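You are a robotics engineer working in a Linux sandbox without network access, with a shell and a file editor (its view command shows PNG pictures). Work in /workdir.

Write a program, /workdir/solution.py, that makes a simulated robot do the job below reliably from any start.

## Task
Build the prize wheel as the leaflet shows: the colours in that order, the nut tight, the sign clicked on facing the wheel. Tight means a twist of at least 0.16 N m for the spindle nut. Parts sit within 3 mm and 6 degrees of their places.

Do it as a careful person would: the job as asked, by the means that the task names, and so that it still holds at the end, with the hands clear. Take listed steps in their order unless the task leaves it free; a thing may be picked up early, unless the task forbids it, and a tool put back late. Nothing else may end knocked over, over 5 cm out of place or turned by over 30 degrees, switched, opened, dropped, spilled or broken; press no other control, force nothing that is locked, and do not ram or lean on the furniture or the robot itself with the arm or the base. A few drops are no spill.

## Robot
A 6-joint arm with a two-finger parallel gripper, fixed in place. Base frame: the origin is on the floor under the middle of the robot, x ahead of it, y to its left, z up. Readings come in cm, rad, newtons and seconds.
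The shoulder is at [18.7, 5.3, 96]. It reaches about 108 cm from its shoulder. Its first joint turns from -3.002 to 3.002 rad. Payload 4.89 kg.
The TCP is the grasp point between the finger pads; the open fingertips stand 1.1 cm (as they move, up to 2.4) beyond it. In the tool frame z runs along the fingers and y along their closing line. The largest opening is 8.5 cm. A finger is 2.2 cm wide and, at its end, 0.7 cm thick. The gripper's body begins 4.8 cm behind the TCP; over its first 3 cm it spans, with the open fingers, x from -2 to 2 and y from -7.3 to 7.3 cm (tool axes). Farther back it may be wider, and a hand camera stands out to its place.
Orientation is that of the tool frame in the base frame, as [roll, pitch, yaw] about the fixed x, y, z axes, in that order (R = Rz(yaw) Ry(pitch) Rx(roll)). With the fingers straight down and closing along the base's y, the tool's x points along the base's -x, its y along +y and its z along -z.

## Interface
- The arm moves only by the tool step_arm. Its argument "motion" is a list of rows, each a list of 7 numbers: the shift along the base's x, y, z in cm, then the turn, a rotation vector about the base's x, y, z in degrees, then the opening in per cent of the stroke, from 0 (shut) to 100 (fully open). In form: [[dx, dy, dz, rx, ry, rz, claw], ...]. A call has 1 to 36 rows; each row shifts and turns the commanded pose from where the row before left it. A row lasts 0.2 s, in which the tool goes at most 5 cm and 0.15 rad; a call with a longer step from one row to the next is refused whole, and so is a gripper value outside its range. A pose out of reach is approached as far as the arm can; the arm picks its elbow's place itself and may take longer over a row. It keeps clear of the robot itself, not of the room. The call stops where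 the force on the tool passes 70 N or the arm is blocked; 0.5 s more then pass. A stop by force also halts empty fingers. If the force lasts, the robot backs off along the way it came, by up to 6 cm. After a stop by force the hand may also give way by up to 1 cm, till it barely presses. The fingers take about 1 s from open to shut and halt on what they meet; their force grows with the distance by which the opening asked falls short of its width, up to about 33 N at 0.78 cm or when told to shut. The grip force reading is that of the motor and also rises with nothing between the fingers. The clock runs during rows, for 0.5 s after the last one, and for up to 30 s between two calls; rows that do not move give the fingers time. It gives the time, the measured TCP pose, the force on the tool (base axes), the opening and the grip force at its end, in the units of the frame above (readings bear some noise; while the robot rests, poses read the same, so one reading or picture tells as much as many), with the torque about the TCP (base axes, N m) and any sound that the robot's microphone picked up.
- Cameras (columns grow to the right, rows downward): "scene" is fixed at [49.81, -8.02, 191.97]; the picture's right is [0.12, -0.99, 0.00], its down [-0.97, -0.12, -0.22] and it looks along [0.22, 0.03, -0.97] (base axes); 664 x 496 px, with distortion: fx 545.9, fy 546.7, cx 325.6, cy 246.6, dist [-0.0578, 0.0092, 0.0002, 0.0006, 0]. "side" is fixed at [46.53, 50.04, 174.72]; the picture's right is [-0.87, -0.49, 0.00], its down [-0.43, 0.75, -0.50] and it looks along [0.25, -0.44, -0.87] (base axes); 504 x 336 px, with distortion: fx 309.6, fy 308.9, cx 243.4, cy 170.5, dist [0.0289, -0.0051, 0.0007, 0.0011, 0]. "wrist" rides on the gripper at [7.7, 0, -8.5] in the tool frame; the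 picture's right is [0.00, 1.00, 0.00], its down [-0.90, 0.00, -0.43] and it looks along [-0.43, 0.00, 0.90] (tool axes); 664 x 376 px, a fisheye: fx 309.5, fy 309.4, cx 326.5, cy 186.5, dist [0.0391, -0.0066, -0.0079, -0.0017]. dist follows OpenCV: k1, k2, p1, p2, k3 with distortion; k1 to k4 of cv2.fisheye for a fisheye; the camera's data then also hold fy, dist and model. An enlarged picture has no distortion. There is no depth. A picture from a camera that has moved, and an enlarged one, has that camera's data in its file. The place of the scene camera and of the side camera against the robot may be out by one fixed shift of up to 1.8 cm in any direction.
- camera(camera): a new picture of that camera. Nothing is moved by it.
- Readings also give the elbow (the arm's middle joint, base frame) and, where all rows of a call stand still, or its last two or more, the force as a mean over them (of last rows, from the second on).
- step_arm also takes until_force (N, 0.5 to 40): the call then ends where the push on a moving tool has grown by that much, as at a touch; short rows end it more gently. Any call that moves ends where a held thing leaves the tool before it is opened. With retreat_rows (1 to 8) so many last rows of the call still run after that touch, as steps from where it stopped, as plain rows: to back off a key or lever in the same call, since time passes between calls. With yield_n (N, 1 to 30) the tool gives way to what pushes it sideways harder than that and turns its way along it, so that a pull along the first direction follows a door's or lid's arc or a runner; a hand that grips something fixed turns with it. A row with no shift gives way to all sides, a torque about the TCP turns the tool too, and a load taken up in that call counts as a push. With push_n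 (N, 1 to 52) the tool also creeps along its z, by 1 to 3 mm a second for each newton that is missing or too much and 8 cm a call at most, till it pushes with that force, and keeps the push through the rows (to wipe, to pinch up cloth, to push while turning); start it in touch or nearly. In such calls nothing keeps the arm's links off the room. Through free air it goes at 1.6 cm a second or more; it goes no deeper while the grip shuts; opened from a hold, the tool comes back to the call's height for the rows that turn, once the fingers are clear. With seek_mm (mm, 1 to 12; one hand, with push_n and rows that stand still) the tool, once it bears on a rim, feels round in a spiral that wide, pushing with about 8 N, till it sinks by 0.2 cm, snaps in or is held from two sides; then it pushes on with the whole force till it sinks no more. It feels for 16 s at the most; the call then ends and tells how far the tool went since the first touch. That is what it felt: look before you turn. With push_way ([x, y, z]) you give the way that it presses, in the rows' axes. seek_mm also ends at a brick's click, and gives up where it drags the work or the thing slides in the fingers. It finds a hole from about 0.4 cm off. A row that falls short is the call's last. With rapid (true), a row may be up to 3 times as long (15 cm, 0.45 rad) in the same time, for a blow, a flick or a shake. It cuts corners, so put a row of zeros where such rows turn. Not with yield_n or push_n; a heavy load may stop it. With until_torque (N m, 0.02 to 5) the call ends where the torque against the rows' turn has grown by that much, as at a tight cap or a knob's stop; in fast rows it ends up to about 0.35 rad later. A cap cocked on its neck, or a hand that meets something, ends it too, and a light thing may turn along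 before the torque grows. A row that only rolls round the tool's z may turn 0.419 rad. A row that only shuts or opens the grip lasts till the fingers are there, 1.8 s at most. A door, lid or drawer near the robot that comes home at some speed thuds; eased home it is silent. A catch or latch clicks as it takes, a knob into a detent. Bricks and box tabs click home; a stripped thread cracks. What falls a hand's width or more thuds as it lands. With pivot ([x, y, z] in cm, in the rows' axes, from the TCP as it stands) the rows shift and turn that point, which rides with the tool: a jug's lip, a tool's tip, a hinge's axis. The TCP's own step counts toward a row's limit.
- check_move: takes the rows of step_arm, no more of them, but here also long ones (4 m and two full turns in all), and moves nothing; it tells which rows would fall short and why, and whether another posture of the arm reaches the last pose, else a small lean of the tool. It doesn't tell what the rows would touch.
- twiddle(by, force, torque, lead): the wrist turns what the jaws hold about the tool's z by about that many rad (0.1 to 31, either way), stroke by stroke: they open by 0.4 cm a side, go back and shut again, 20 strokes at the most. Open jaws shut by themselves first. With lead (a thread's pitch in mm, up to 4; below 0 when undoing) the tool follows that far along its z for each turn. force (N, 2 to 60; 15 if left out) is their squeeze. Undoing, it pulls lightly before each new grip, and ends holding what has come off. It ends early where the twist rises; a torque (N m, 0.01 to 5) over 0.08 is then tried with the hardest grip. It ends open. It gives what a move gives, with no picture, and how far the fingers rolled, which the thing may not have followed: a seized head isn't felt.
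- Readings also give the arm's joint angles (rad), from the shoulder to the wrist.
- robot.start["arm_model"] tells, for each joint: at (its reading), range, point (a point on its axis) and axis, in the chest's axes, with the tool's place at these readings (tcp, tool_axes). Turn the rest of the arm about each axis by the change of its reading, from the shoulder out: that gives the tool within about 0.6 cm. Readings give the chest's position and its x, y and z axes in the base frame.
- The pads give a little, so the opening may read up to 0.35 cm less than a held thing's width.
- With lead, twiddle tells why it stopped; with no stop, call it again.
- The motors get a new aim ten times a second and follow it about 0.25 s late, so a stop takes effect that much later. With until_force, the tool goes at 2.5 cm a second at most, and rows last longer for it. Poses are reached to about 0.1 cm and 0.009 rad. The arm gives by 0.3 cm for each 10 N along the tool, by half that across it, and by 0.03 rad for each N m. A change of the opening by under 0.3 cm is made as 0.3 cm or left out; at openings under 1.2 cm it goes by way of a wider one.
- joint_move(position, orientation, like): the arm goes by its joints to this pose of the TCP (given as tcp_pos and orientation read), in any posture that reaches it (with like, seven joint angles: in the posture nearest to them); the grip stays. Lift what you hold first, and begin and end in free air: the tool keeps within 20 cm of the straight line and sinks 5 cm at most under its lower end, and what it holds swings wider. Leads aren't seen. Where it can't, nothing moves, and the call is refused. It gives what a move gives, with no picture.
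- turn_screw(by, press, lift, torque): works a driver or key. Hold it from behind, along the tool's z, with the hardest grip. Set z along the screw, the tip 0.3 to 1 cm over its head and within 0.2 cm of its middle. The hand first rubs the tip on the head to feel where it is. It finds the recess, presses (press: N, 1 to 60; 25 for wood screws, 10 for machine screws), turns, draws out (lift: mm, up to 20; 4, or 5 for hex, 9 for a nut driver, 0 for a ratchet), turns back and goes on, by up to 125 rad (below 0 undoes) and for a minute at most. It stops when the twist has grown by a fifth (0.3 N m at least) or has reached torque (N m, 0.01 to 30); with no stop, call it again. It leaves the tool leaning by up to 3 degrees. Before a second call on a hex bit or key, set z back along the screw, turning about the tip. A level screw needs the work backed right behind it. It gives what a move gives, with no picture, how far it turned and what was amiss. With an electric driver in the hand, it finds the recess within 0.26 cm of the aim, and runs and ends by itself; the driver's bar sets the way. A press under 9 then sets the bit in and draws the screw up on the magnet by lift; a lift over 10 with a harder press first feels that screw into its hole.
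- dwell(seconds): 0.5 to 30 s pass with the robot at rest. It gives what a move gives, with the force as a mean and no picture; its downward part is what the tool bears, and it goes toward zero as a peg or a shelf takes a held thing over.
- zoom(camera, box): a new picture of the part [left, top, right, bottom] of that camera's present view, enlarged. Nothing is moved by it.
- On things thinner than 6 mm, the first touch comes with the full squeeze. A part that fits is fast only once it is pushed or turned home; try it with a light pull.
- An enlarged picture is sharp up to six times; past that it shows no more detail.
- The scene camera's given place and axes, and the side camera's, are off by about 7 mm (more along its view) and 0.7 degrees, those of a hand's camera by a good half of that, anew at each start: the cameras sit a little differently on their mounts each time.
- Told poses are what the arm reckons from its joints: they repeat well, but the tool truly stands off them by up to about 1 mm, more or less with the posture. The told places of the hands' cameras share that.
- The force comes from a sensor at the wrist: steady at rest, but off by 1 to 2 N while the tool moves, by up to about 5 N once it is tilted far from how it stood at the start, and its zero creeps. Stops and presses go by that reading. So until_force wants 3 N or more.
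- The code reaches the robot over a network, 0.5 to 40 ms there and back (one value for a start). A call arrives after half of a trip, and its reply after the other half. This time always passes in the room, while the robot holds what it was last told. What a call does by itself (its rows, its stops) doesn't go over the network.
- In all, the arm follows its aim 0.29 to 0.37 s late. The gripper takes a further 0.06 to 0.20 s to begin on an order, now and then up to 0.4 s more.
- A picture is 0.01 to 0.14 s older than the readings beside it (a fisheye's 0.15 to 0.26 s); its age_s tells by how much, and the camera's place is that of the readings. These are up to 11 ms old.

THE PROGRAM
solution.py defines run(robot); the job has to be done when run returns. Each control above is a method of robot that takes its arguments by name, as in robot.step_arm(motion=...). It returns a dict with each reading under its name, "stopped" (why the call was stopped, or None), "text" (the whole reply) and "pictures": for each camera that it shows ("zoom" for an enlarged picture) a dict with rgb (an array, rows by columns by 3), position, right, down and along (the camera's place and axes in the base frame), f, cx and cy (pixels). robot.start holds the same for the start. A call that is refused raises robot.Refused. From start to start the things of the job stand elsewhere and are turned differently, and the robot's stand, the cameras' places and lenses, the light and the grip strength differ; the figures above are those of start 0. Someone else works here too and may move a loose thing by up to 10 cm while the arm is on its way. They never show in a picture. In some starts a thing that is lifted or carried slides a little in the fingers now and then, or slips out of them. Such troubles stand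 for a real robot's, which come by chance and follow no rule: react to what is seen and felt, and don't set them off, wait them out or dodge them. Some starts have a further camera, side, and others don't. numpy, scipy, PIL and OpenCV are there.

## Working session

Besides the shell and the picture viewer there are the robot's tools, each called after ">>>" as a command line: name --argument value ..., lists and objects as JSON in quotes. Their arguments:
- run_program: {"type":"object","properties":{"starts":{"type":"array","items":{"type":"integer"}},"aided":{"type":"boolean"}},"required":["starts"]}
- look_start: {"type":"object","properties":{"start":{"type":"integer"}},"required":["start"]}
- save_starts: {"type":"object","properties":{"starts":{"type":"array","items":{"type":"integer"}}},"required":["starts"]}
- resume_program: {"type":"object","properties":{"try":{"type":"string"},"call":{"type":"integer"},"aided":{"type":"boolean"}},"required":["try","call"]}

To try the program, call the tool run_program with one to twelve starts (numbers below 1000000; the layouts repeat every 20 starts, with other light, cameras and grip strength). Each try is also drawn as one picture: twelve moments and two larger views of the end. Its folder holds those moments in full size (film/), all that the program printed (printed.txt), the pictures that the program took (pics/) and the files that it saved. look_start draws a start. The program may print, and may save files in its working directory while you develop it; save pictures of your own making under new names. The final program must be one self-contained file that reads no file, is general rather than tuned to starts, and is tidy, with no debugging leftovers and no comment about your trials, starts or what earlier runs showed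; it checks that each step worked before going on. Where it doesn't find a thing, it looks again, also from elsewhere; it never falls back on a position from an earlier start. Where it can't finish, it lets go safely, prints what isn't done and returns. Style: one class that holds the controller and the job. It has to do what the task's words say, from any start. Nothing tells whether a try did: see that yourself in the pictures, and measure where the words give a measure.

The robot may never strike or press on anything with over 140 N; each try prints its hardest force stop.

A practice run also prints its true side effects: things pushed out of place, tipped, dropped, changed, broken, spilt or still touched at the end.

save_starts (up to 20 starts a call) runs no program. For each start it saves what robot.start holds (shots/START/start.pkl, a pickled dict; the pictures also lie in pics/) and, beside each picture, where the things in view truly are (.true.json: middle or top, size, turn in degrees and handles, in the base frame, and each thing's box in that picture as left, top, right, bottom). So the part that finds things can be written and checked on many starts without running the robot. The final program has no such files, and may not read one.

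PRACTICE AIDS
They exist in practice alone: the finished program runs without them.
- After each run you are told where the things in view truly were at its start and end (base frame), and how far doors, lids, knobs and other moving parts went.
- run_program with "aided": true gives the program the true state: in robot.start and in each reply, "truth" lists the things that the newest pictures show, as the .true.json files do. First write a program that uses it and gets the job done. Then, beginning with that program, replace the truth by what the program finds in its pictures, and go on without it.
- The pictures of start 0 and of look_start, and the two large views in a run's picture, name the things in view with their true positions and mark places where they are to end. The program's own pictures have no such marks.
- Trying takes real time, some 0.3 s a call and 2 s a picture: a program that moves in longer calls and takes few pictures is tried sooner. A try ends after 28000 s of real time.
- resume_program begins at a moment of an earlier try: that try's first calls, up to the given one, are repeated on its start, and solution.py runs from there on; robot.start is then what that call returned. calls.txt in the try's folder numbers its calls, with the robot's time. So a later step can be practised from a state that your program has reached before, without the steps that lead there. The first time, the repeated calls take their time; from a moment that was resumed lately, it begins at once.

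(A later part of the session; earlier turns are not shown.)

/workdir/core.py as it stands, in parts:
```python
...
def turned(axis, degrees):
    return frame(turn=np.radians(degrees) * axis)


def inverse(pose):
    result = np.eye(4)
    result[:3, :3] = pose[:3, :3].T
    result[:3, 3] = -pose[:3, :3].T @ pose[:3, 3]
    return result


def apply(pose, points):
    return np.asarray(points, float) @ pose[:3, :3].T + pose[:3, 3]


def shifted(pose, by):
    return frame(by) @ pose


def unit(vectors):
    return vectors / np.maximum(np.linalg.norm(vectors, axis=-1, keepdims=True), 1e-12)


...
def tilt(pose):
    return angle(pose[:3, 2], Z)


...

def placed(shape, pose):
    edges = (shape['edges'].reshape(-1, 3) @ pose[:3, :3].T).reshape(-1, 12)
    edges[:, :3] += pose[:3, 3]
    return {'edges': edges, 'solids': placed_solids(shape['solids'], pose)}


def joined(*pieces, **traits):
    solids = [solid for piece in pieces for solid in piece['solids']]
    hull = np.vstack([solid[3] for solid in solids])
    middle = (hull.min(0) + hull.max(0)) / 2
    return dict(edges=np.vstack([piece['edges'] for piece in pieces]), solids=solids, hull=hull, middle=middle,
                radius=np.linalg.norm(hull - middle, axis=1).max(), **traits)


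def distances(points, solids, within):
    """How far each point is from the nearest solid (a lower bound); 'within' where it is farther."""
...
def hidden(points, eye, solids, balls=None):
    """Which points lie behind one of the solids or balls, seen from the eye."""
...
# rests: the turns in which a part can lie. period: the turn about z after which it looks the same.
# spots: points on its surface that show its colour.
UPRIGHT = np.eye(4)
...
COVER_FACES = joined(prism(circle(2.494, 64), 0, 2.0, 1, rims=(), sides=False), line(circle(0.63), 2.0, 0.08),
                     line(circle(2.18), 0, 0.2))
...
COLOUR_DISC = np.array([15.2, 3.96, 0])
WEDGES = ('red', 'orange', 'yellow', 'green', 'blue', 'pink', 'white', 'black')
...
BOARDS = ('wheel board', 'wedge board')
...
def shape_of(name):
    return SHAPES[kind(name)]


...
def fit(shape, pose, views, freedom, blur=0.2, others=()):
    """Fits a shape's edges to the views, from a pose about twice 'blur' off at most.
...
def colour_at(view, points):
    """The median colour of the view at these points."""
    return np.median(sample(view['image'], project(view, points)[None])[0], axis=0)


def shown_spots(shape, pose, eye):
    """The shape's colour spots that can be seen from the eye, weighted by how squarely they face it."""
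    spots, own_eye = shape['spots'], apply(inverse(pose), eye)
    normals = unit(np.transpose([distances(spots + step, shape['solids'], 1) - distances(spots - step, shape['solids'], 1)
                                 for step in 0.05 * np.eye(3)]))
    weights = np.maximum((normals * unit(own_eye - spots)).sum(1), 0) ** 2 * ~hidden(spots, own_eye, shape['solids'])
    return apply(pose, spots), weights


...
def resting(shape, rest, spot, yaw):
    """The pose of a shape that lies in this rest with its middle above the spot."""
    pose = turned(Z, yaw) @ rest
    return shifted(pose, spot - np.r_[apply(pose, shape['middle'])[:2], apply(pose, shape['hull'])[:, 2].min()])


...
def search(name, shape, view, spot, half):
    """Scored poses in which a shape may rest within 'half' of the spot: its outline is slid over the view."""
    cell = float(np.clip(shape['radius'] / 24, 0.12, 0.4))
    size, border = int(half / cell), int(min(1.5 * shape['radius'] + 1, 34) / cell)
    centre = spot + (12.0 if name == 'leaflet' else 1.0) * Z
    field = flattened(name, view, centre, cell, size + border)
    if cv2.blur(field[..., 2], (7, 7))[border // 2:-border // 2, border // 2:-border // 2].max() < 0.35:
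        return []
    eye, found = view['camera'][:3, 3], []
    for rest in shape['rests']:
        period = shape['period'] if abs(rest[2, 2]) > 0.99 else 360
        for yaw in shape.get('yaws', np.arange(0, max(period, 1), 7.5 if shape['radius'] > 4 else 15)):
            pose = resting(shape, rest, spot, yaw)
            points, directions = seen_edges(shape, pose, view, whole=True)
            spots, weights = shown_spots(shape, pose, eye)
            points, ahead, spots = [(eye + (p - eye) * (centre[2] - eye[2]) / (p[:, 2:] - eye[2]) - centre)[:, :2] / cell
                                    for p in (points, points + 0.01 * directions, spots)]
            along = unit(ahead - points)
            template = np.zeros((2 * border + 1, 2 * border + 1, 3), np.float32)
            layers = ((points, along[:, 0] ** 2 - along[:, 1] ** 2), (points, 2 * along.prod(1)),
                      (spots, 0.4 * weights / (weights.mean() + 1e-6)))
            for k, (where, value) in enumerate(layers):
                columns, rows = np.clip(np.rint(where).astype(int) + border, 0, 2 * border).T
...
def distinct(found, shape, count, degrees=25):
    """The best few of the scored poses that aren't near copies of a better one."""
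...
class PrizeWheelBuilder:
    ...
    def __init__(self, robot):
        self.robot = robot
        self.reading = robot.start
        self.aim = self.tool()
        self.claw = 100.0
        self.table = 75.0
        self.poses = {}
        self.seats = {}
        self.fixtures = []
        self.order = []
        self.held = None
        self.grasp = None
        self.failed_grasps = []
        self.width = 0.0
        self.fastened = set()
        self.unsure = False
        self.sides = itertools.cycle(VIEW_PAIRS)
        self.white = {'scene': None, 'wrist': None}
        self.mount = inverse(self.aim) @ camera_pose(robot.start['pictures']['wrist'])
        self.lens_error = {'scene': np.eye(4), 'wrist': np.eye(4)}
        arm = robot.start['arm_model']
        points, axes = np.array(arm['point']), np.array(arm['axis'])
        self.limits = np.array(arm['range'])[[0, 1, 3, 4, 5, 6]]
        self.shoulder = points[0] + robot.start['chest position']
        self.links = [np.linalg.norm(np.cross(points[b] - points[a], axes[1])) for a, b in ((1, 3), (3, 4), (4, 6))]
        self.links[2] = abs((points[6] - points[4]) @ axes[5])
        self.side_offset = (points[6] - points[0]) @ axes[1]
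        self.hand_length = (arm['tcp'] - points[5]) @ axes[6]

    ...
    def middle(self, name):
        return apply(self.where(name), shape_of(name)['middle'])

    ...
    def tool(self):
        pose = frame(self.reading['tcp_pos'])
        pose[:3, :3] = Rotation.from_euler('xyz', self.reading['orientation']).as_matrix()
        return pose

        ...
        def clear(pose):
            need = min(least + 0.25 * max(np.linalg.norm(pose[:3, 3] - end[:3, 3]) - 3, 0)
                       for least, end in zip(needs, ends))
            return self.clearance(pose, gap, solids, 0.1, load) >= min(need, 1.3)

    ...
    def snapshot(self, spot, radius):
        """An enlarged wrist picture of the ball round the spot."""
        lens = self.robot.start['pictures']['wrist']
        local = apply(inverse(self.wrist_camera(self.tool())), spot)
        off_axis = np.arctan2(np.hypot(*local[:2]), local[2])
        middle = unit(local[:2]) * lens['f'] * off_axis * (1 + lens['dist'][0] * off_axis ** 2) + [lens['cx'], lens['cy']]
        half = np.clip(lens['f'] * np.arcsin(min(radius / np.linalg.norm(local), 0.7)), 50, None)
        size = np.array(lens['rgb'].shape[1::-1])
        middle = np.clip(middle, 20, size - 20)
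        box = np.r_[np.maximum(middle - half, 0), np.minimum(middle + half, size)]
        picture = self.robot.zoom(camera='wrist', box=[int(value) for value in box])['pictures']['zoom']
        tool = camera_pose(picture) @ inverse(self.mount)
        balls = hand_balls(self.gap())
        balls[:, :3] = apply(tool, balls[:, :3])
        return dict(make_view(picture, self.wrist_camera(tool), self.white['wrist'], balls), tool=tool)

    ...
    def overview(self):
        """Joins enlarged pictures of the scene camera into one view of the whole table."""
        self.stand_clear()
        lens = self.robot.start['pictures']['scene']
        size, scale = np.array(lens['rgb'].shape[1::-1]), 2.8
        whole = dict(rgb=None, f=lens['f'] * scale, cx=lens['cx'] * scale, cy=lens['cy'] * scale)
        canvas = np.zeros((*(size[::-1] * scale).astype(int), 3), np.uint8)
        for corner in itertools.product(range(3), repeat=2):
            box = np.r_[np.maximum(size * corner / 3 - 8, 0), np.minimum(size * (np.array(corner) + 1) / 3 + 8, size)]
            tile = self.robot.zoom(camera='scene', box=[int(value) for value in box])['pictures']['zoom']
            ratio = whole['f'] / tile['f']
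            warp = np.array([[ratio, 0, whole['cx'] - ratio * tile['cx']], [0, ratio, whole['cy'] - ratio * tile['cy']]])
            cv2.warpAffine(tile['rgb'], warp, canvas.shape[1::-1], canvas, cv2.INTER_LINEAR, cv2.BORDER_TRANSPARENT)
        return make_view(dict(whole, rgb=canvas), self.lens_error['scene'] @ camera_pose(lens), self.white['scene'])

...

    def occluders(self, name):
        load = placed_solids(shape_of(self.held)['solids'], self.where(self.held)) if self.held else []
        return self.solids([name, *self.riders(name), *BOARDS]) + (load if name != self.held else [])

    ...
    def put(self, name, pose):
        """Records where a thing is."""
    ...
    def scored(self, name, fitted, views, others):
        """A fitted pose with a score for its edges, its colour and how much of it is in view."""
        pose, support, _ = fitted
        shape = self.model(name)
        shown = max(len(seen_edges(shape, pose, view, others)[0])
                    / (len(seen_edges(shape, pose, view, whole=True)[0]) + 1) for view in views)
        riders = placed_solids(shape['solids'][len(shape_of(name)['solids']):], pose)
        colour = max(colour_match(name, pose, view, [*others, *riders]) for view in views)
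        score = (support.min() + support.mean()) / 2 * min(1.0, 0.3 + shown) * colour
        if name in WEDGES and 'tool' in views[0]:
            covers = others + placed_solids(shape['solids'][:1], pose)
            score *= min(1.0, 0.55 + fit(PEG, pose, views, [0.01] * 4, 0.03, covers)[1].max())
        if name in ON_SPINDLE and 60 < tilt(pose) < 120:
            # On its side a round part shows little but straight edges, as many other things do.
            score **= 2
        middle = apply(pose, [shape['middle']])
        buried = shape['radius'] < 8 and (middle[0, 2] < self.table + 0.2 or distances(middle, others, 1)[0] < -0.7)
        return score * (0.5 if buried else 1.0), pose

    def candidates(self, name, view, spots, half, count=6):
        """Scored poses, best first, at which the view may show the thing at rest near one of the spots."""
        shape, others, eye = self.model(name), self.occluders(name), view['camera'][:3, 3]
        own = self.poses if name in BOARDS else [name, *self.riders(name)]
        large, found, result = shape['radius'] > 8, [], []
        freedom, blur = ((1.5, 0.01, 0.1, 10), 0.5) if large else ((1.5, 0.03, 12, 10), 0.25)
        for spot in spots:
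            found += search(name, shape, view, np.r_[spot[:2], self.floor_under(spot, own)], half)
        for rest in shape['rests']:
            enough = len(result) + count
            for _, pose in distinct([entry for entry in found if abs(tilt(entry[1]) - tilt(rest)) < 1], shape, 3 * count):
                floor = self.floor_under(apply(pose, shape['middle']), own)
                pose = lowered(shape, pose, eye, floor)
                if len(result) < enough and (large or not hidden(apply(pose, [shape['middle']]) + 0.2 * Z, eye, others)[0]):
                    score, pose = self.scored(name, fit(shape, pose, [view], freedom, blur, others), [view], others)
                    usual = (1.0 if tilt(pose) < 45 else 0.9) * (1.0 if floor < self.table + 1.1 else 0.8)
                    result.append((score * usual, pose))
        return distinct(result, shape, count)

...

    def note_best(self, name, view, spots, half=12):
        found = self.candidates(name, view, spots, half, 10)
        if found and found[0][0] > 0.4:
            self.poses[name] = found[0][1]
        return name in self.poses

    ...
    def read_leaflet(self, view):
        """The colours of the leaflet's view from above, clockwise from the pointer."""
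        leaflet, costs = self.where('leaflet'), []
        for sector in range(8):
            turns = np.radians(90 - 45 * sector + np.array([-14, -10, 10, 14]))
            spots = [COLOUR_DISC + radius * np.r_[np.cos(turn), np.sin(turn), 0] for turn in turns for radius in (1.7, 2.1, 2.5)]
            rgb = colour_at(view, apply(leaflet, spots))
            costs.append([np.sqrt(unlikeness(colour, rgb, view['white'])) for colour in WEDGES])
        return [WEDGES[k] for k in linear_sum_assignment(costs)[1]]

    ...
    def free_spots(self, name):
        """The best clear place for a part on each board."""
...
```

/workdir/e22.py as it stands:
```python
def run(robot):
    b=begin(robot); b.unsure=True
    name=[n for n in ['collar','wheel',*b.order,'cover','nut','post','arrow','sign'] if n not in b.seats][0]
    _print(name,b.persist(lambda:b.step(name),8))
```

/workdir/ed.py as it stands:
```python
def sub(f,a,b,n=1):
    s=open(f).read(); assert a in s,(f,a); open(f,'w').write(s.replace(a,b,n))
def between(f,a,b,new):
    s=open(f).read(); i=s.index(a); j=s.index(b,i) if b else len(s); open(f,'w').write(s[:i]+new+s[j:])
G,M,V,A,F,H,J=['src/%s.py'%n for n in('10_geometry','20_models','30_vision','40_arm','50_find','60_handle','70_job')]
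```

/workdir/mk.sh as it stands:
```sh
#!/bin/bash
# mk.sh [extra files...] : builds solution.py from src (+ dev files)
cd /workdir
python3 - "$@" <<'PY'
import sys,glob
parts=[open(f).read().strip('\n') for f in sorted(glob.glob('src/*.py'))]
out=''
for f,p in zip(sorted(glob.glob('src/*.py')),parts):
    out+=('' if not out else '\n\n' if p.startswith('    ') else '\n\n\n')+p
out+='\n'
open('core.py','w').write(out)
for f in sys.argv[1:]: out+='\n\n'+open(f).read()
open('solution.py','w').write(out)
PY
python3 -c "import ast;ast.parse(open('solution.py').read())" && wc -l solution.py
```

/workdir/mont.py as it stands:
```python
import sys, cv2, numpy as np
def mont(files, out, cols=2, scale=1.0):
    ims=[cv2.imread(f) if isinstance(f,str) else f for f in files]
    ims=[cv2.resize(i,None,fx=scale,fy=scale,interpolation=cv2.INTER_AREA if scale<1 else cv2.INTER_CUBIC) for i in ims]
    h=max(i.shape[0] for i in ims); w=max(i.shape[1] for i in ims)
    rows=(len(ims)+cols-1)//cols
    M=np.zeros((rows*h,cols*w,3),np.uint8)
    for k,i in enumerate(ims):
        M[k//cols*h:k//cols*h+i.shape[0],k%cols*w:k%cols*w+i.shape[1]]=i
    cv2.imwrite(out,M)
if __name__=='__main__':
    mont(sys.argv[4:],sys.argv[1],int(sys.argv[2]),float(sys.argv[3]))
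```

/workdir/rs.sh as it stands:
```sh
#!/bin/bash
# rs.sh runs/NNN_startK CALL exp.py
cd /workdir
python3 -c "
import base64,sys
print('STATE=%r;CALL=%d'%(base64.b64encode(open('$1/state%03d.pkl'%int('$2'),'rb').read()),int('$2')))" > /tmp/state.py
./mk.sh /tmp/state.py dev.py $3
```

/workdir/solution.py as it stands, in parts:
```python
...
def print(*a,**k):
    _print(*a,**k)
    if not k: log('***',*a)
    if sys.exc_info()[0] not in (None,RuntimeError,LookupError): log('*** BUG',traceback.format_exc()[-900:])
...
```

```bash
cd /workdir; python3 mont.py v/a.jpg 3 0.6 runs/044_start41/d104* runs/044_start41/d148* runs/044_start41/d15* runs/044_start41/d160* runs/044_start41/film/08* runs/044_start41/film/09*
```

```text
(no output)
```

View /workdir/v/a.jpg

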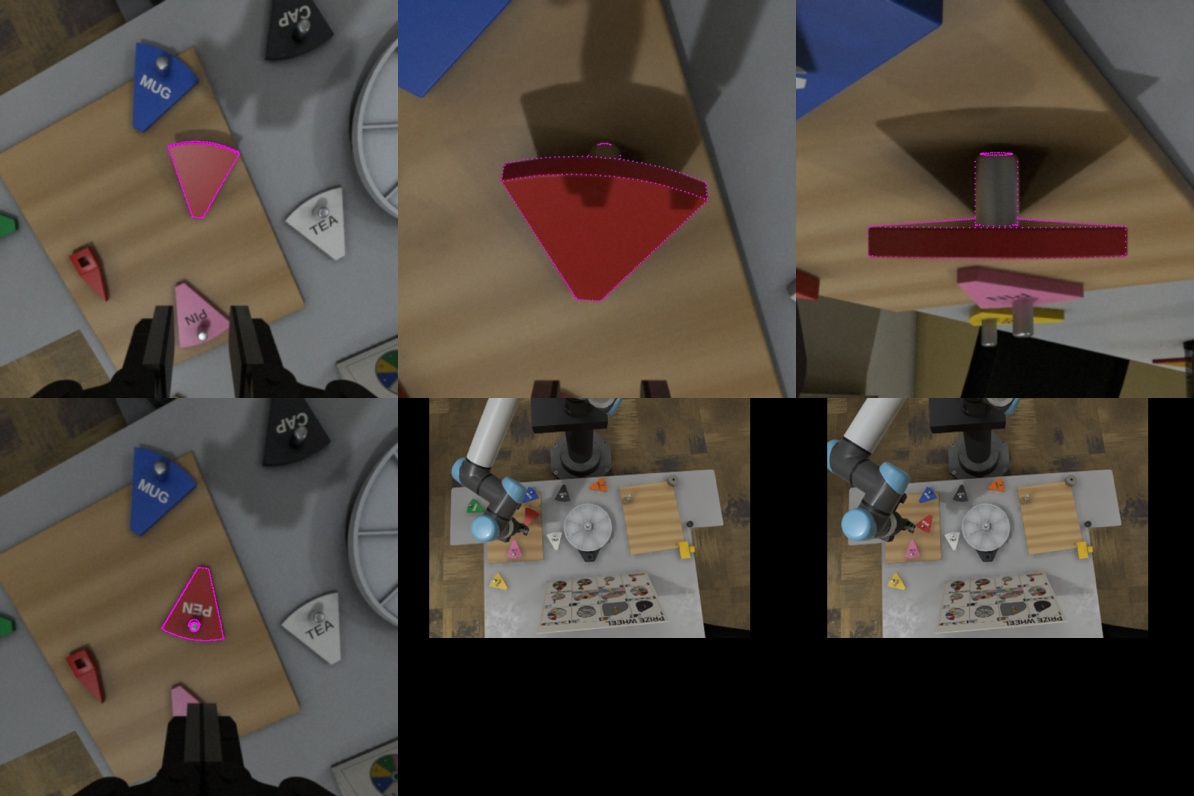

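```bash
cd /workdir; python3 - <<'E'
from ed import *
sub(F,"if name in WEDGES and 'tool' in views[0]:","if name in WEDGES and 'tool' in views[0] and tilt(pose) < 140:")
E
./rs.sh runs/040_start51 473 e22.py
```

```text
1753 solution.py
```

>>> resume_program --try "040_start51" --call 473 --aided true

```text
start 51: the program ran to its end; ended at 1297 s after 45 calls; force stops 0; side effects: none; picture: runs/045_start51/film.png
truly, at the start (base frame, cm): prize wheel foot middle [75.9, -2.9, 78.9], turned -160.0 degrees; bearing collar middle [70.0, 47.6, 75.8], turned -143.0 degrees; spinning wheel middle [72.6, 24.8, 77.4], turned -90.0 degrees; red prize wedge middle [70.2, -36.2, 77.3], turned -90.0 degrees; white prize wedge middle [83.8, -24.2, 77.3], turned -145.0 degrees; blue prize wedge middle [60.2, -36.2, 77.3], turned -90.0 degrees; yellow prize wedge middle [81.4, -47.2, 77.3], turned 71.0 degrees; green prize wedge middle [67.8, -55.5, 76.4], turned 83.0 degrees; pink prize wedge middle [79.3, -34.4, 77.3], turned -2.0 degrees; black prize wedge middle [70.7, -24.2, 77.3], turned -94.0 degrees; orange prize wedge middle [56.2, -24.6, 77.3], turned -75.0 degrees; hub cover middle [54.2, 16.2, 76.7], turned 61.0 degrees; pointer post middle [61.3, 16.5, 80.2], turned -90.0 degrees; pointer arrow middle [56.9, -56.4, 75.6], turned 145.0 degrees; spindle nut middle [60.3, 3.2, 75.7], turned -74.0 degrees; prize wheel sign middle [93.0, 32.6, 76.0], turned -156.0 degrees
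truly, at the end (base frame, cm): prize wheel foot middle [75.9, -2.9, 78.9], turned -160.0 degrees; bearing collar middle [74.9, -0.2, 77.0], turned -83.0 degrees; spinning wheel middle [74.8, -0.1, 79.3], turned 156.0 degrees; red prize wedge middle [76.9, -5.5, 79.8], turned -159.0 degrees; white prize wedge middle [72.6, -5.2, 79.8], turned 156.0 degrees; blue prize wedge middle [69.5, -2.2, 79.8], turned 111.0 degrees; yellow prize wedge middle [69.7, 2.2, 79.8], turned 66.0 degrees; green prize wedge middle [72.9, 5.2, 79.8], turned 21.0 degrees; pink prize wedge middle [77.2, 5.0, 79.8], turned -24.0 degrees; black prize wedge middle [80.2, 1.9, 79.8], turned -69.0 degrees; orange prize wedge middle [80.1, -2.5, 79.8], turned -114.0 degrees; hub cover middle [74.9, -0.2, 80.4], turned -36.0 degrees; pointer post middle [79.2, -11.8, 80.5], turned -69.0 degrees; pointer arrow middle [78.5, -9.9, 82.7], turned -159.0 degrees; spindle nut middle [74.9, -0.1, 82.4], turned 140.0 degrees; prize wheel sign middle [93.0, 32.6, 76.0], turned -156.0 degrees
arrow True
```

```bash
cd /workdir; cat runs/045*/log.txt | cut -c1-200; ./rs.sh runs/040_start55 483 e22.py
```

```text
#473 step arrow t=1200
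  #477 hunt arrow True err [-2.55 11.93  2.75] tilt 168.6/90 15s
  #483 recognise arrow True [ 80.47 -20.09  75.96] 12 err [0.05 0.   0.02] tilt 90.8/90
  #485 located arrow 0.88 [ 80.5 -20.1  75.9] err [ 0.07 -0.02 -0.07] tilt 90.3/90 
  plan arrow False price 6.40 width 1.17 tool tilt 17 -> 35  0.3s [57.83 30.86 76.93]
  #493 load arrow [0.61 0.95] moved [-0.08  0.   -0.  ] [-0.7  1.9 -1.3] err [-0.01  0.08  0.04] tilt 55.4/55
   #495 step until_force=3 p [57.38 31.63 79.29] f [-0.8 -0.8  0.7] gap 1.19 | stopped in row 7: force
#497 step arrow t=1259
  #501 located arrow 0.18 [59.2 32.3 76.5] err [ 0.02  0.05 -0.05] tilt 0.3/0 
  #509 load arrow [0.73 0.94] moved [ 0.05  0.02 -0.  ] [-0.  -0.1  0.4] err [0.02 0.07 0.01] tilt 0.1/0
  #510 track post True [0.89] moved [0.03 0.02 0.  ] [ 0.  -0.   0.3] err [-0.01  0.05 -0.03] tilt 0.1/0
   #512 step until_force=5 p [ 79.18 -11.8   84.82] f [-1.   0.4  1.2] gap 2.44 | stopped in row 15: force
  #512 pushed arrow True short -0.05
#514 step arrow t=1290
  #518 located arrow 0.86 [78.5 -9.9 82.8] err [-0.01 -0.03  0.06] tilt 3.3/3 aside 0.02 above -0.02 turn 3.3
  #518 track post True [0.85 0.81] moved [-0.03 -0.   -0.  ] [0.  0.  0.3] err [-0.04  0.04 -0.03] tilt 0.1/0
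  seat arrow [0.86 0.87] before [ 0.03 -0.02  3.29] after [ 0.04 -0.03  2.01]
1753 solution.py
```

>>> resume_program --try "040_start55" --call 483 --aided true

```text
start 55: the program ran to its end; ended at 1432 s after 49 calls; force stops 0; side effects: none; picture: runs/046_start55/film.png
truly, at the start (base frame, cm): prize wheel foot middle [69.6, -0.1, 78.9], turned -85.0 degrees; bearing collar middle [65.6, 13.0, 75.8], turned -98.0 degrees; spinning wheel middle [65.3, 29.0, 77.4], turned -90.0 degrees; red prize wedge middle [65.2, -31.2, 77.3], turned -90.0 degrees; white prize wedge middle [89.2, -40.0, 76.4], turned -163.0 degrees; blue prize wedge middle [55.8, -50.7, 76.4], turned -84.0 degrees; yellow prize wedge middle [75.2, -39.1, 77.3], turned -90.0 degrees; green prize wedge middle [65.2, -39.1, 77.3], turned -90.0 degrees; pink prize wedge middle [75.2, -31.2, 77.3], turned -90.0 degrees; black prize wedge middle [63.5, -17.2, 76.9], turned -139.0 degrees; orange prize wedge middle [51.0, -23.4, 77.3], turned -145.0 degrees; hub cover middle [62.4, 49.9, 76.0], turned 42.0 degrees; pointer post middle [53.9, 20.8, 80.2], turned -90.0 degrees; pointer arrow middle [58.1, -35.8, 76.5], turned -15.0 degrees; spindle nut middle [50.6, 6.3, 75.7], turned -13.0 degrees; prize wheel sign middle [85.8, 38.6, 76.0], turned -78.0 degrees
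truly, at the end (base frame, cm): prize wheel foot middle [69.6, -0.1, 78.9], turned -85.0 degrees; bearing collar middle [66.7, -0.4, 77.0], turned -109.0 degrees; spinning wheel middle [66.7, -0.5, 79.3], turned -54.0 degrees; red prize wedge middle [72.2, -1.4, 79.8], turned -100.0 degrees; white prize wedge middle [69.9, -5.1, 79.8], turned -144.0 degrees; blue prize wedge middle [65.7, -6.0, 79.8], turned 171.0 degrees; yellow prize wedge middle [62.1, -3.7, 79.8], turned 126.0 degrees; green prize wedge middle [61.1, 0.5, 79.8], turned 80.0 degrees; pink prize wedge middle [63.4, 4.3, 79.8], turned 35.0 degrees; black prize wedge middle [67.6, 5.2, 79.8], turned -9.0 degrees; orange prize wedge middle [71.3, 2.8, 79.8], turned -54.0 degrees; hub cover middle [66.7, -0.5, 80.4], turned 127.0 degrees; pointer post middle [53.9, 20.8, 80.2], turned -90.0 degrees; pointer arrow middle [58.1, -35.8, 76.5], turned -15.0 degrees; spindle nut middle [66.7, -0.4, 82.4], turned -24.0 degrees; prize wheel sign middle [85.8, 38.6, 76.0], turned -78.0 degrees
Setback: the fingers did not get round the nut.
nut True
```

```bash
cd /workdir; cat runs/046*/log.txt | cut -c1-200
```

```text
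#483 step nut t=1162
  #487 hunt nut True err [-0.05 -0.02 -0.05] tilt 0.6/0 9s
  #491 located nut 0.95 [61.7  2.  79.9] err [-0.01 -0.01 -0.01] tilt 1.4/0 
  #493 track wheel True [0.73] moved [-0.   -0.03  0.  ] [ 0.1  0.3 -8.9] err [-0.   -0.07 -0.02] tilt 0.5/0
   #497 step until_force=6 p [61.76  1.95 82.47] f [ 1.4 -1.8  0.4] gap 4.11 | stopped in row 12: force
*** Setback: the fingers did not get round the nut.
#501 step nut t=1198
  #505 hunt nut True err [-0.06 -0.03  0.14] tilt 1.0/0 10s
  #509 located nut 0.93 [61.7  2.  79.9] err [-0.03  0.01 -0.02] tilt 1.4/0 
  #511 track wheel True [0.72] moved [-0.01  0.   -0.  ] [-0.  -0.1 -0.9] err [-0.01  0.03 -0.03] tilt 0.4/0
  #519 load nut [0.73 0.98] moved [ 0.02  0.07 -0.  ] [ 0.3  0.5 -3.5] err [-0.05 -0.   -0.08] tilt 0.2/1
  #520 track foot True [0.79] moved [-0.01 -0.01 -0.  ] [0. 0. 0.] err [-0.05 -0.04 -0.11] tilt 0.0/0
   #522 step until_force=5 p [66.64 -0.4  85.18] f [ 0.9 -0.1  0.7] gap 2.6 | stopped in row 8: force
  #522 pushed nut True short 0.02
   #523 twid by=15 force=15 torque=0.3 lead=1.25 p [66.74 -0.52 84.96] f [-0.1 -0.1  0.2] gap 3.87 | fingers rolled: 14.992 strokes: 6
   #524 twid by=15 force=15 torque=0.3 lead=1.25 p [66.68 -0.42 84.67] f [ 0.3  0.3 -0.4] gap 3.87 | fingers rolled: 14.992 strokes: 6
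   #525 twid by=15 force=15 torque=0.3 lead=1.25 p [66.63 -0.46 84.59] f [0.1 0.  0.2] gap 3.87 | fingers rolled: 7.749 strokes: 5 stopped: the twist at the wrist rose to the torque asked for
   #526 twid by=15 force=15 torque=0.3 lead=1.25 p [66.63 -0.44 84.6 ] f [ 0.  -0.3 -0.4] gap 4.16 | fingers rolled: 0.0 strokes: 2 stopped: the twist at the wrist rose to the torque asked for
#528 step nut t=1426
  #532 located nut 0.87 [66.7 -0.4 82.2] err [ 0.02  0.   -0.16] tilt 3.4/0 aside 0.05 above -0.05 turn 3.4
  seat nut [0.91 0.88] before [ 0.05 -0.05  3.45] after [ 0.02 -0.01  0.67]
```

```bash
cd /workdir; ./mk.sh; awk 'length>120{print FILENAME":"FNR": "length": "$0}' src/*.py; python3 -m pyflakes solution.py 2>&1 | head; python3 - <<'E'
import ast,re
s=open('solution.py').read(); t=ast.parse(s)
names=[n.name for n in ast.walk(t) if isinstance(n,ast.FunctionDef)]+[x.id for n in t.body if isinstance(n,ast.Assign) for x in ast.walk(n.targets[0]) if isinstance(x,ast.Name)]+list({n.attr for n in ast.walk(t) if isinstance(n,ast.Attribute) and isinstance(n.value,ast.Name) and n.value.id=='self'})
print('unused',[n for n in names if len(re.findall(r'\b'+n+r'\b',s))<2])
print('nodoc',[n.name for n in ast.walk(t) if isinstance(n,ast.FunctionDef) and not ast.get_docstring(n)])
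for f in ast.walk(t):
    if isinstance(f,ast.FunctionDef):
        st={n.id for n in ast.walk(f) if isinstance(n,ast.Name) and isinstance(n.ctx,ast.Store)}|{a.arg for a in f.args.args}; ld={n.id for n in ast.walk(f) if isinstance(n,ast.Name) and isinstance(n.ctx,ast.Load)}
        if st-ld-{'_','self'}: print(f.name,st-ld-{'_','self'})
E
```

```text
1620 solution.py
src/20_models.py:53: 123:                        + [[x, y, z] for x in (-0.6, 0.6) for y, z in ((-1.21, 1), (1.21, 1), (-0.8, 1.97), (0.8, 1.97))])),
src/30_vision.py:131: 122:     normals = unit(np.transpose([distances(spots + step, shape['solids'], 1) - distances(spots - step, shape['solids'], 1)
src/30_vision.py:176: 121:     return np.dstack([moments[0] / (moments[2] + 0.0012), moments[1] / (moments[2] + 0.0012), colour]).astype(np.float32)
src/30_vision.py:201: 121:             points, ahead, spots = [(eye + (p - eye) * (centre[2] - eye[2]) / (p[:, 2:] - eye[2]) - centre)[:, :2] / cell
src/40_arm.py:74: 122:         pitch, lean, roll = np.arctan2(rest[0, 2], rest[2, 2]), -np.arcsin(rest[1, 2]), np.arctan2(rest[1, 0], rest[1, 1])
src/40_arm.py:91: 122:         middles = np.array([wrist, wrist - 2 * pose[:3, 2], bend, (bend + end) / 2, end, end + 9 * back, end + 18 * back])
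src/40_arm.py:196: 124:             rises = [next((rise for rise in np.arange(0, 27, 0.75) if clear(shifted(pose, rise * Z))), 99) for pose in path]
src/40_arm.py:227: 122:         middle = unit(local[:2]) * lens['f'] * off_axis * (1 + lens['dist'][0] * off_axis ** 2) + [lens['cx'], lens['cy']]
src/40_arm.py:274: 121:             warp = np.array([[ratio, 0, whole['cx'] - ratio * tile['cx']], [0, ratio, whole['cy'] - ratio * tile['cy']]])
src/50_find.py:70: 122:             for _, pose in distinct([entry for entry in found if abs(tilt(entry[1]) - tilt(rest)) < 1], shape, 3 * count):
src/50_find.py:73: 124:                 if len(result) < enough and (large or not hidden(apply(pose, [shape['middle']]) + 0.2 * Z, eye, others)[0]):
src/50_find.py:187: 123:         self.white['wrist'] = np.median([colour_at(dict(view, camera=view['camera'] @ error), spots) for view in views], 0)
src/50_find.py:211: 129:             spots = [COLOUR_DISC + radius * np.r_[np.cos(turn), np.sin(turn), 0] for turn in turns for radius in (1.7, 2.1, 2.5)]
src/50_find.py:233: 131:         boards = sorted((self.poses[name] for name in BOARDS), key=lambda pose: np.linalg.norm(pose[:3, 3] - self.middle('wheel')))
src/60_handle.py:151: 121:         goals = [resting(shape_of(name), rest, spot, yaw) for spot in self.free_spots(name) for yaw in range(0, 360, 30)]
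src/70_job.py:10: 123:             self.put(name, max((pose, flipped), key=lambda side: fit(COVER_FACES, side, views, [0.02] * 4, 0.04)[1].min()))
python3.13: No module named pyflakes
unused ['__init__']
nodoc ['frame', 'turned', 'inverse', 'apply', 'shifted', 'unit', 'angle', 'tilt', 'heading', 'wrapped', 'circle', 'rectangle', 'arc', 'placed_solids', 'placed', 'joined', 'kind', 'shape_of', 'camera_pose', 'project', 'inside', 'sample', 'run', '__init__', 'where', 'middle', 'tool', 'gap', 'set_gap', 'wrist_camera', 'occluders', 'note_best', 'residuals', 'clear']
```

```bash
cd /workdir; cp -r src /tmp/src_before_tidy; python3 - <<'E'
from ed import *
sub(M,"""                       + [[x, y, z] for x in (-0.6, 0.6) for y, z in ((-1.21, 1), (1.21, 1), (-0.8, 1.97), (0.8, 1.97))])),""",
"""                       + [[x, y, z] for x in (-0.6, 0.6)
                          for y, z in ((-1.21, 1), (1.21, 1), (-0.8, 1.97), (0.8, 1.97))])),""")
sub(V,"""    spots, own_eye = shape['spots'], apply(inverse(pose), eye)
    normals = unit(np.transpose([distances(spots + step, shape['solids'], 1) - distances(spots - step, shape['solids'], 1)
                                 for step in 0.05 * np.eye(3)]))
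    weights = np.maximum((normals * unit(own_eye - spots)).sum(1), 0) ** 2 * ~hidden(spots, own_eye, shape['solids'])
""","""    spots, solids, own_eye = shape['spots'], shape['solids'], apply(inverse(pose), eye)
    normals = unit(np.transpose([distances(spots + step, solids, 1) - distances(spots - step, solids, 1)
                                 for step in 0.05 * np.eye(3)]))
    weights = np.maximum((normals * unit(own_eye - spots)).sum(1), 0) ** 2 * ~hidden(spots, own_eye, solids)
""")
sub(V,"""    return np.dstack([moments[0] / (moments[2] + 0.0012), moments[1] / (moments[2] + 0.0012), colour]).astype(np.float32)""",
"""    strength = moments[2] + 0.0012
    return np.dstack([moments[0] / strength, moments[1] / strength, colour]).astype(np.float32)""")
sub(V,"""            points, ahead, spots = [(eye + (p - eye) * (centre[2] - eye[2]) / (p[:, 2:] - eye[2]) - centre)[:, :2] / cell
                                    for p in (points, points + 0.01 * directions, spots)]
""","""            points, ahead, spots = map(on_grid, (points, points + 0.01 * directions, spots))
""")
sub(V,"""    eye, found = view['camera'][:3, 3], []
    for rest in shape['rests']:
""","""    eye, found = view['camera'][:3, 3], []

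    def on_grid(points):
        return (eye + (points - eye) * (centre[2] - eye[2]) / (points[:, 2:] - eye[2]) - centre)[:, :2] / cell

    for rest in shape['rests']:
""")
sub(A,"""        pitch, lean, roll = np.arctan2(rest[0, 2], rest[2, 2]), -np.arcsin(rest[1, 2]), np.arctan2(rest[1, 0], rest[1, 1])
""","""        pitch, roll = np.arctan2(rest[0, 2], rest[2, 2]), np.arctan2(rest[1, 0], rest[1, 1])
        lean = -np.arcsin(rest[1, 2])
""")
sub(A,"""        middles = np.array([wrist, wrist - 2 * pose[:3, 2], bend, (bend + end) / 2, end, end + 9 * back, end + 18 * back])
""","""        middles = [wrist, wrist - 2 * pose[:3, 2], bend, (bend + end) / 2, end, end + 9 * back, end + 18 * back]
""")
sub(A,"""            rises = [next((rise for rise in np.arange(0, 27, 0.75) if clear(shifted(pose, rise * Z))), 99) for pose in path]
""","""            rises = [next((rise for rise in np.arange(0, 27, 0.75) if clear(shifted(pose, rise * Z))), 99)
                     for pose in path]
""")
sub(A,"""        middle = unit(local[:2]) * lens['f'] * off_axis * (1 + lens['dist'][0] * off_axis ** 2) + [lens['cx'], lens['cy']]
""","""        off_centre = lens['f'] * off_axis * (1 + lens['dist'][0] * off_axis ** 2)
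""")
sub(A,"middle = np.clip(middle, 20, size - 20)","middle = np.clip(off_centre * unit(local[:2]) + [lens['cx'], lens['cy']], 20, size - 20)")
sub(A,"""            warp = np.array([[ratio, 0, whole['cx'] - ratio * tile['cx']], [0, ratio, whole['cy'] - ratio * tile['cy']]])
""","""            warp = np.c_[ratio * np.eye(2), [whole[key] - ratio * tile[key] for key in ('cx', 'cy')]]
""")
sub(A,"whole = dict(rgb=None, f=lens['f'] * scale, cx=lens['cx'] * scale, cy=lens['cy'] * scale)","whole = {key: lens[key] * scale for key in ('f', 'cx', 'cy')}")
sub(F,"""            enough = len(result) + count
            for _, pose in distinct([entry for entry in found if abs(tilt(entry[1]) - tilt(rest)) < 1], shape, 3 * count):
""","""            enough, alike = len(result) + count, [entry for entry in found if abs(tilt(entry[1]) - tilt(rest)) < 1]
            for _, pose in distinct(alike, shape, 3 * count):
""")
sub(F,"""                if len(result) < enough and (large or not hidden(apply(pose, [shape['middle']]) + 0.2 * Z, eye, others)[0]):
""","""                covered = not large and hidden(apply(pose, [shape['middle']]) + 0.2 * Z, eye, others)[0]
                if len(result) < enough and not covered:
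""")
sub(F,"""        self.white['wrist'] = np.median([colour_at(dict(view, camera=view['camera'] @ error), spots) for view in views], 0)
""","""        whites = [colour_at(dict(view, camera=view['camera'] @ error), spots) for view in views]
        self.white['wrist'] = np.median(whites, 0)
""")
sub(F,"""            turns = np.radians(90 - 45 * sector + np.array([-14, -10, 10, 14]))
            spots = [COLOUR_DISC + radius * np.r_[np.cos(turn), np.sin(turn), 0] for turn in turns for radius in (1.7, 2.1, 2.5)]
""","""            spots = [COLOUR_DISC + apply(turned(Z, turn - 45 * sector), radius * Y)
                     for turn in (-14, -10, 10, 14) for radius in (1.7, 2.1, 2.5)]
""")
sub(F,"""        boards = sorted((self.poses[name] for name in BOARDS), key=lambda pose: np.linalg.norm(pose[:3, 3] - self.middle('wheel')))
""","""        boards = sorted(map(self.where, BOARDS), key=lambda pose: np.linalg.norm(pose[:3, 3] - self.middle('wheel')))
""")
sub(F,"""    def note_best(self, name, view, spots, half=12):
""","""    def note_best(self, name, view, spots, half=12):
        \"\"\"Records the likeliest pose of a thing in an overview; tells whether one is known.\"\"\"
""")
sub(F,"""    def occluders(self, name):
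""","""    def occluders(self, name):
        \"\"\"The solids that may hide a part from a camera.\"\"\"
""")
sub(H,"""        goals = [resting(shape_of(name), rest, spot, yaw) for spot in self.free_spots(name) for yaw in range(0, 360, 30)]
""","""        goals = [resting(shape_of(name), rest, spot, yaw)
                 for spot in self.free_spots(name) for yaw in range(0, 360, 30)]
""")
sub(J,"""            self.put(name, max((pose, flipped), key=lambda side: fit(COVER_FACES, side, views, [0.02] * 4, 0.04)[1].min()))
""","""            upper, lower = (fit(COVER_FACES, side, views, [0.02] * 4, 0.04)[1].min() for side in (pose, flipped))
            self.put(name, pose if upper >= lower else flipped)
""")
sub(J,"""            upper, lower = (fit(COVER_FACES, side, views, [0.02] * 4, 0.04)[1].min() for side in (pose, flipped))
            self.put(name, pose if upper >= lower else flipped)
""","""            as_is, overturned = (fit(COVER_FACES, side, views, [0.02] * 4, 0.04)[1].min() for side in (pose, flipped))
            self.put(name, flipped if overturned > as_is else pose)
""")
sub(G,"""def placed(shape, pose):
""","""def placed(shape, pose):
    \"\"\"The shape's edges and solids, moved to the pose.\"\"\"
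""")
sub(G,"""def joined(*pieces, **traits):
""","""def joined(*pieces, **traits):
    \"\"\"One shape made of the pieces, with its corner points, middle and radius.\"\"\"
""")
sub(M,"# spots: points on its surface that show its colour.","# spots: points on its surface that show its colour. yaws: the headings to try, if not all.\n# sure: the score from which it counts as seen, if not the usual one.")
sub(A,"""        self.aim = self.tool()
        self.claw = 100.0
        self.table = 75.0
        self.poses = {}
        self.seats = {}
        self.fixtures = []
        self.order = []
        self.held = None
        self.grasp = None
        self.failed_grasps = []
        self.width = 0.0
        self.fastened = set()
        self.unsure = False
""","""        self.aim = self.tool()      # the commanded tool pose
        self.claw = 100.0           # the commanded opening, in per cent
        self.table = 75.0           # a common table height, till the survey has measured it
        self.poses = {}             # where each thing was last seen
        self.seats = {}             # for each fitted part: its carrier, and its pose in the carrier's frame
        self.fixtures = []          # the solids of the post's holder and the sign's peg
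        self.order = []             # the colours on the leaflet
        self.held = None            # the part in the fingers
        self.grasp = None           # the tool's pose in that part's frame
        self.width = 0.0            # that part's width between the pads
        self.failed_grasps = []
        self.fastened = set()       # the nut once it is tight, the sign once it has clicked
        self.unsure = False         # whether the part in work may have fallen
""")
E
./mk.sh dev.py; awk 'length>120{print FILENAME":"FNR": "length": "$0}' src/*.py
```

```text
1760 solution.py
```

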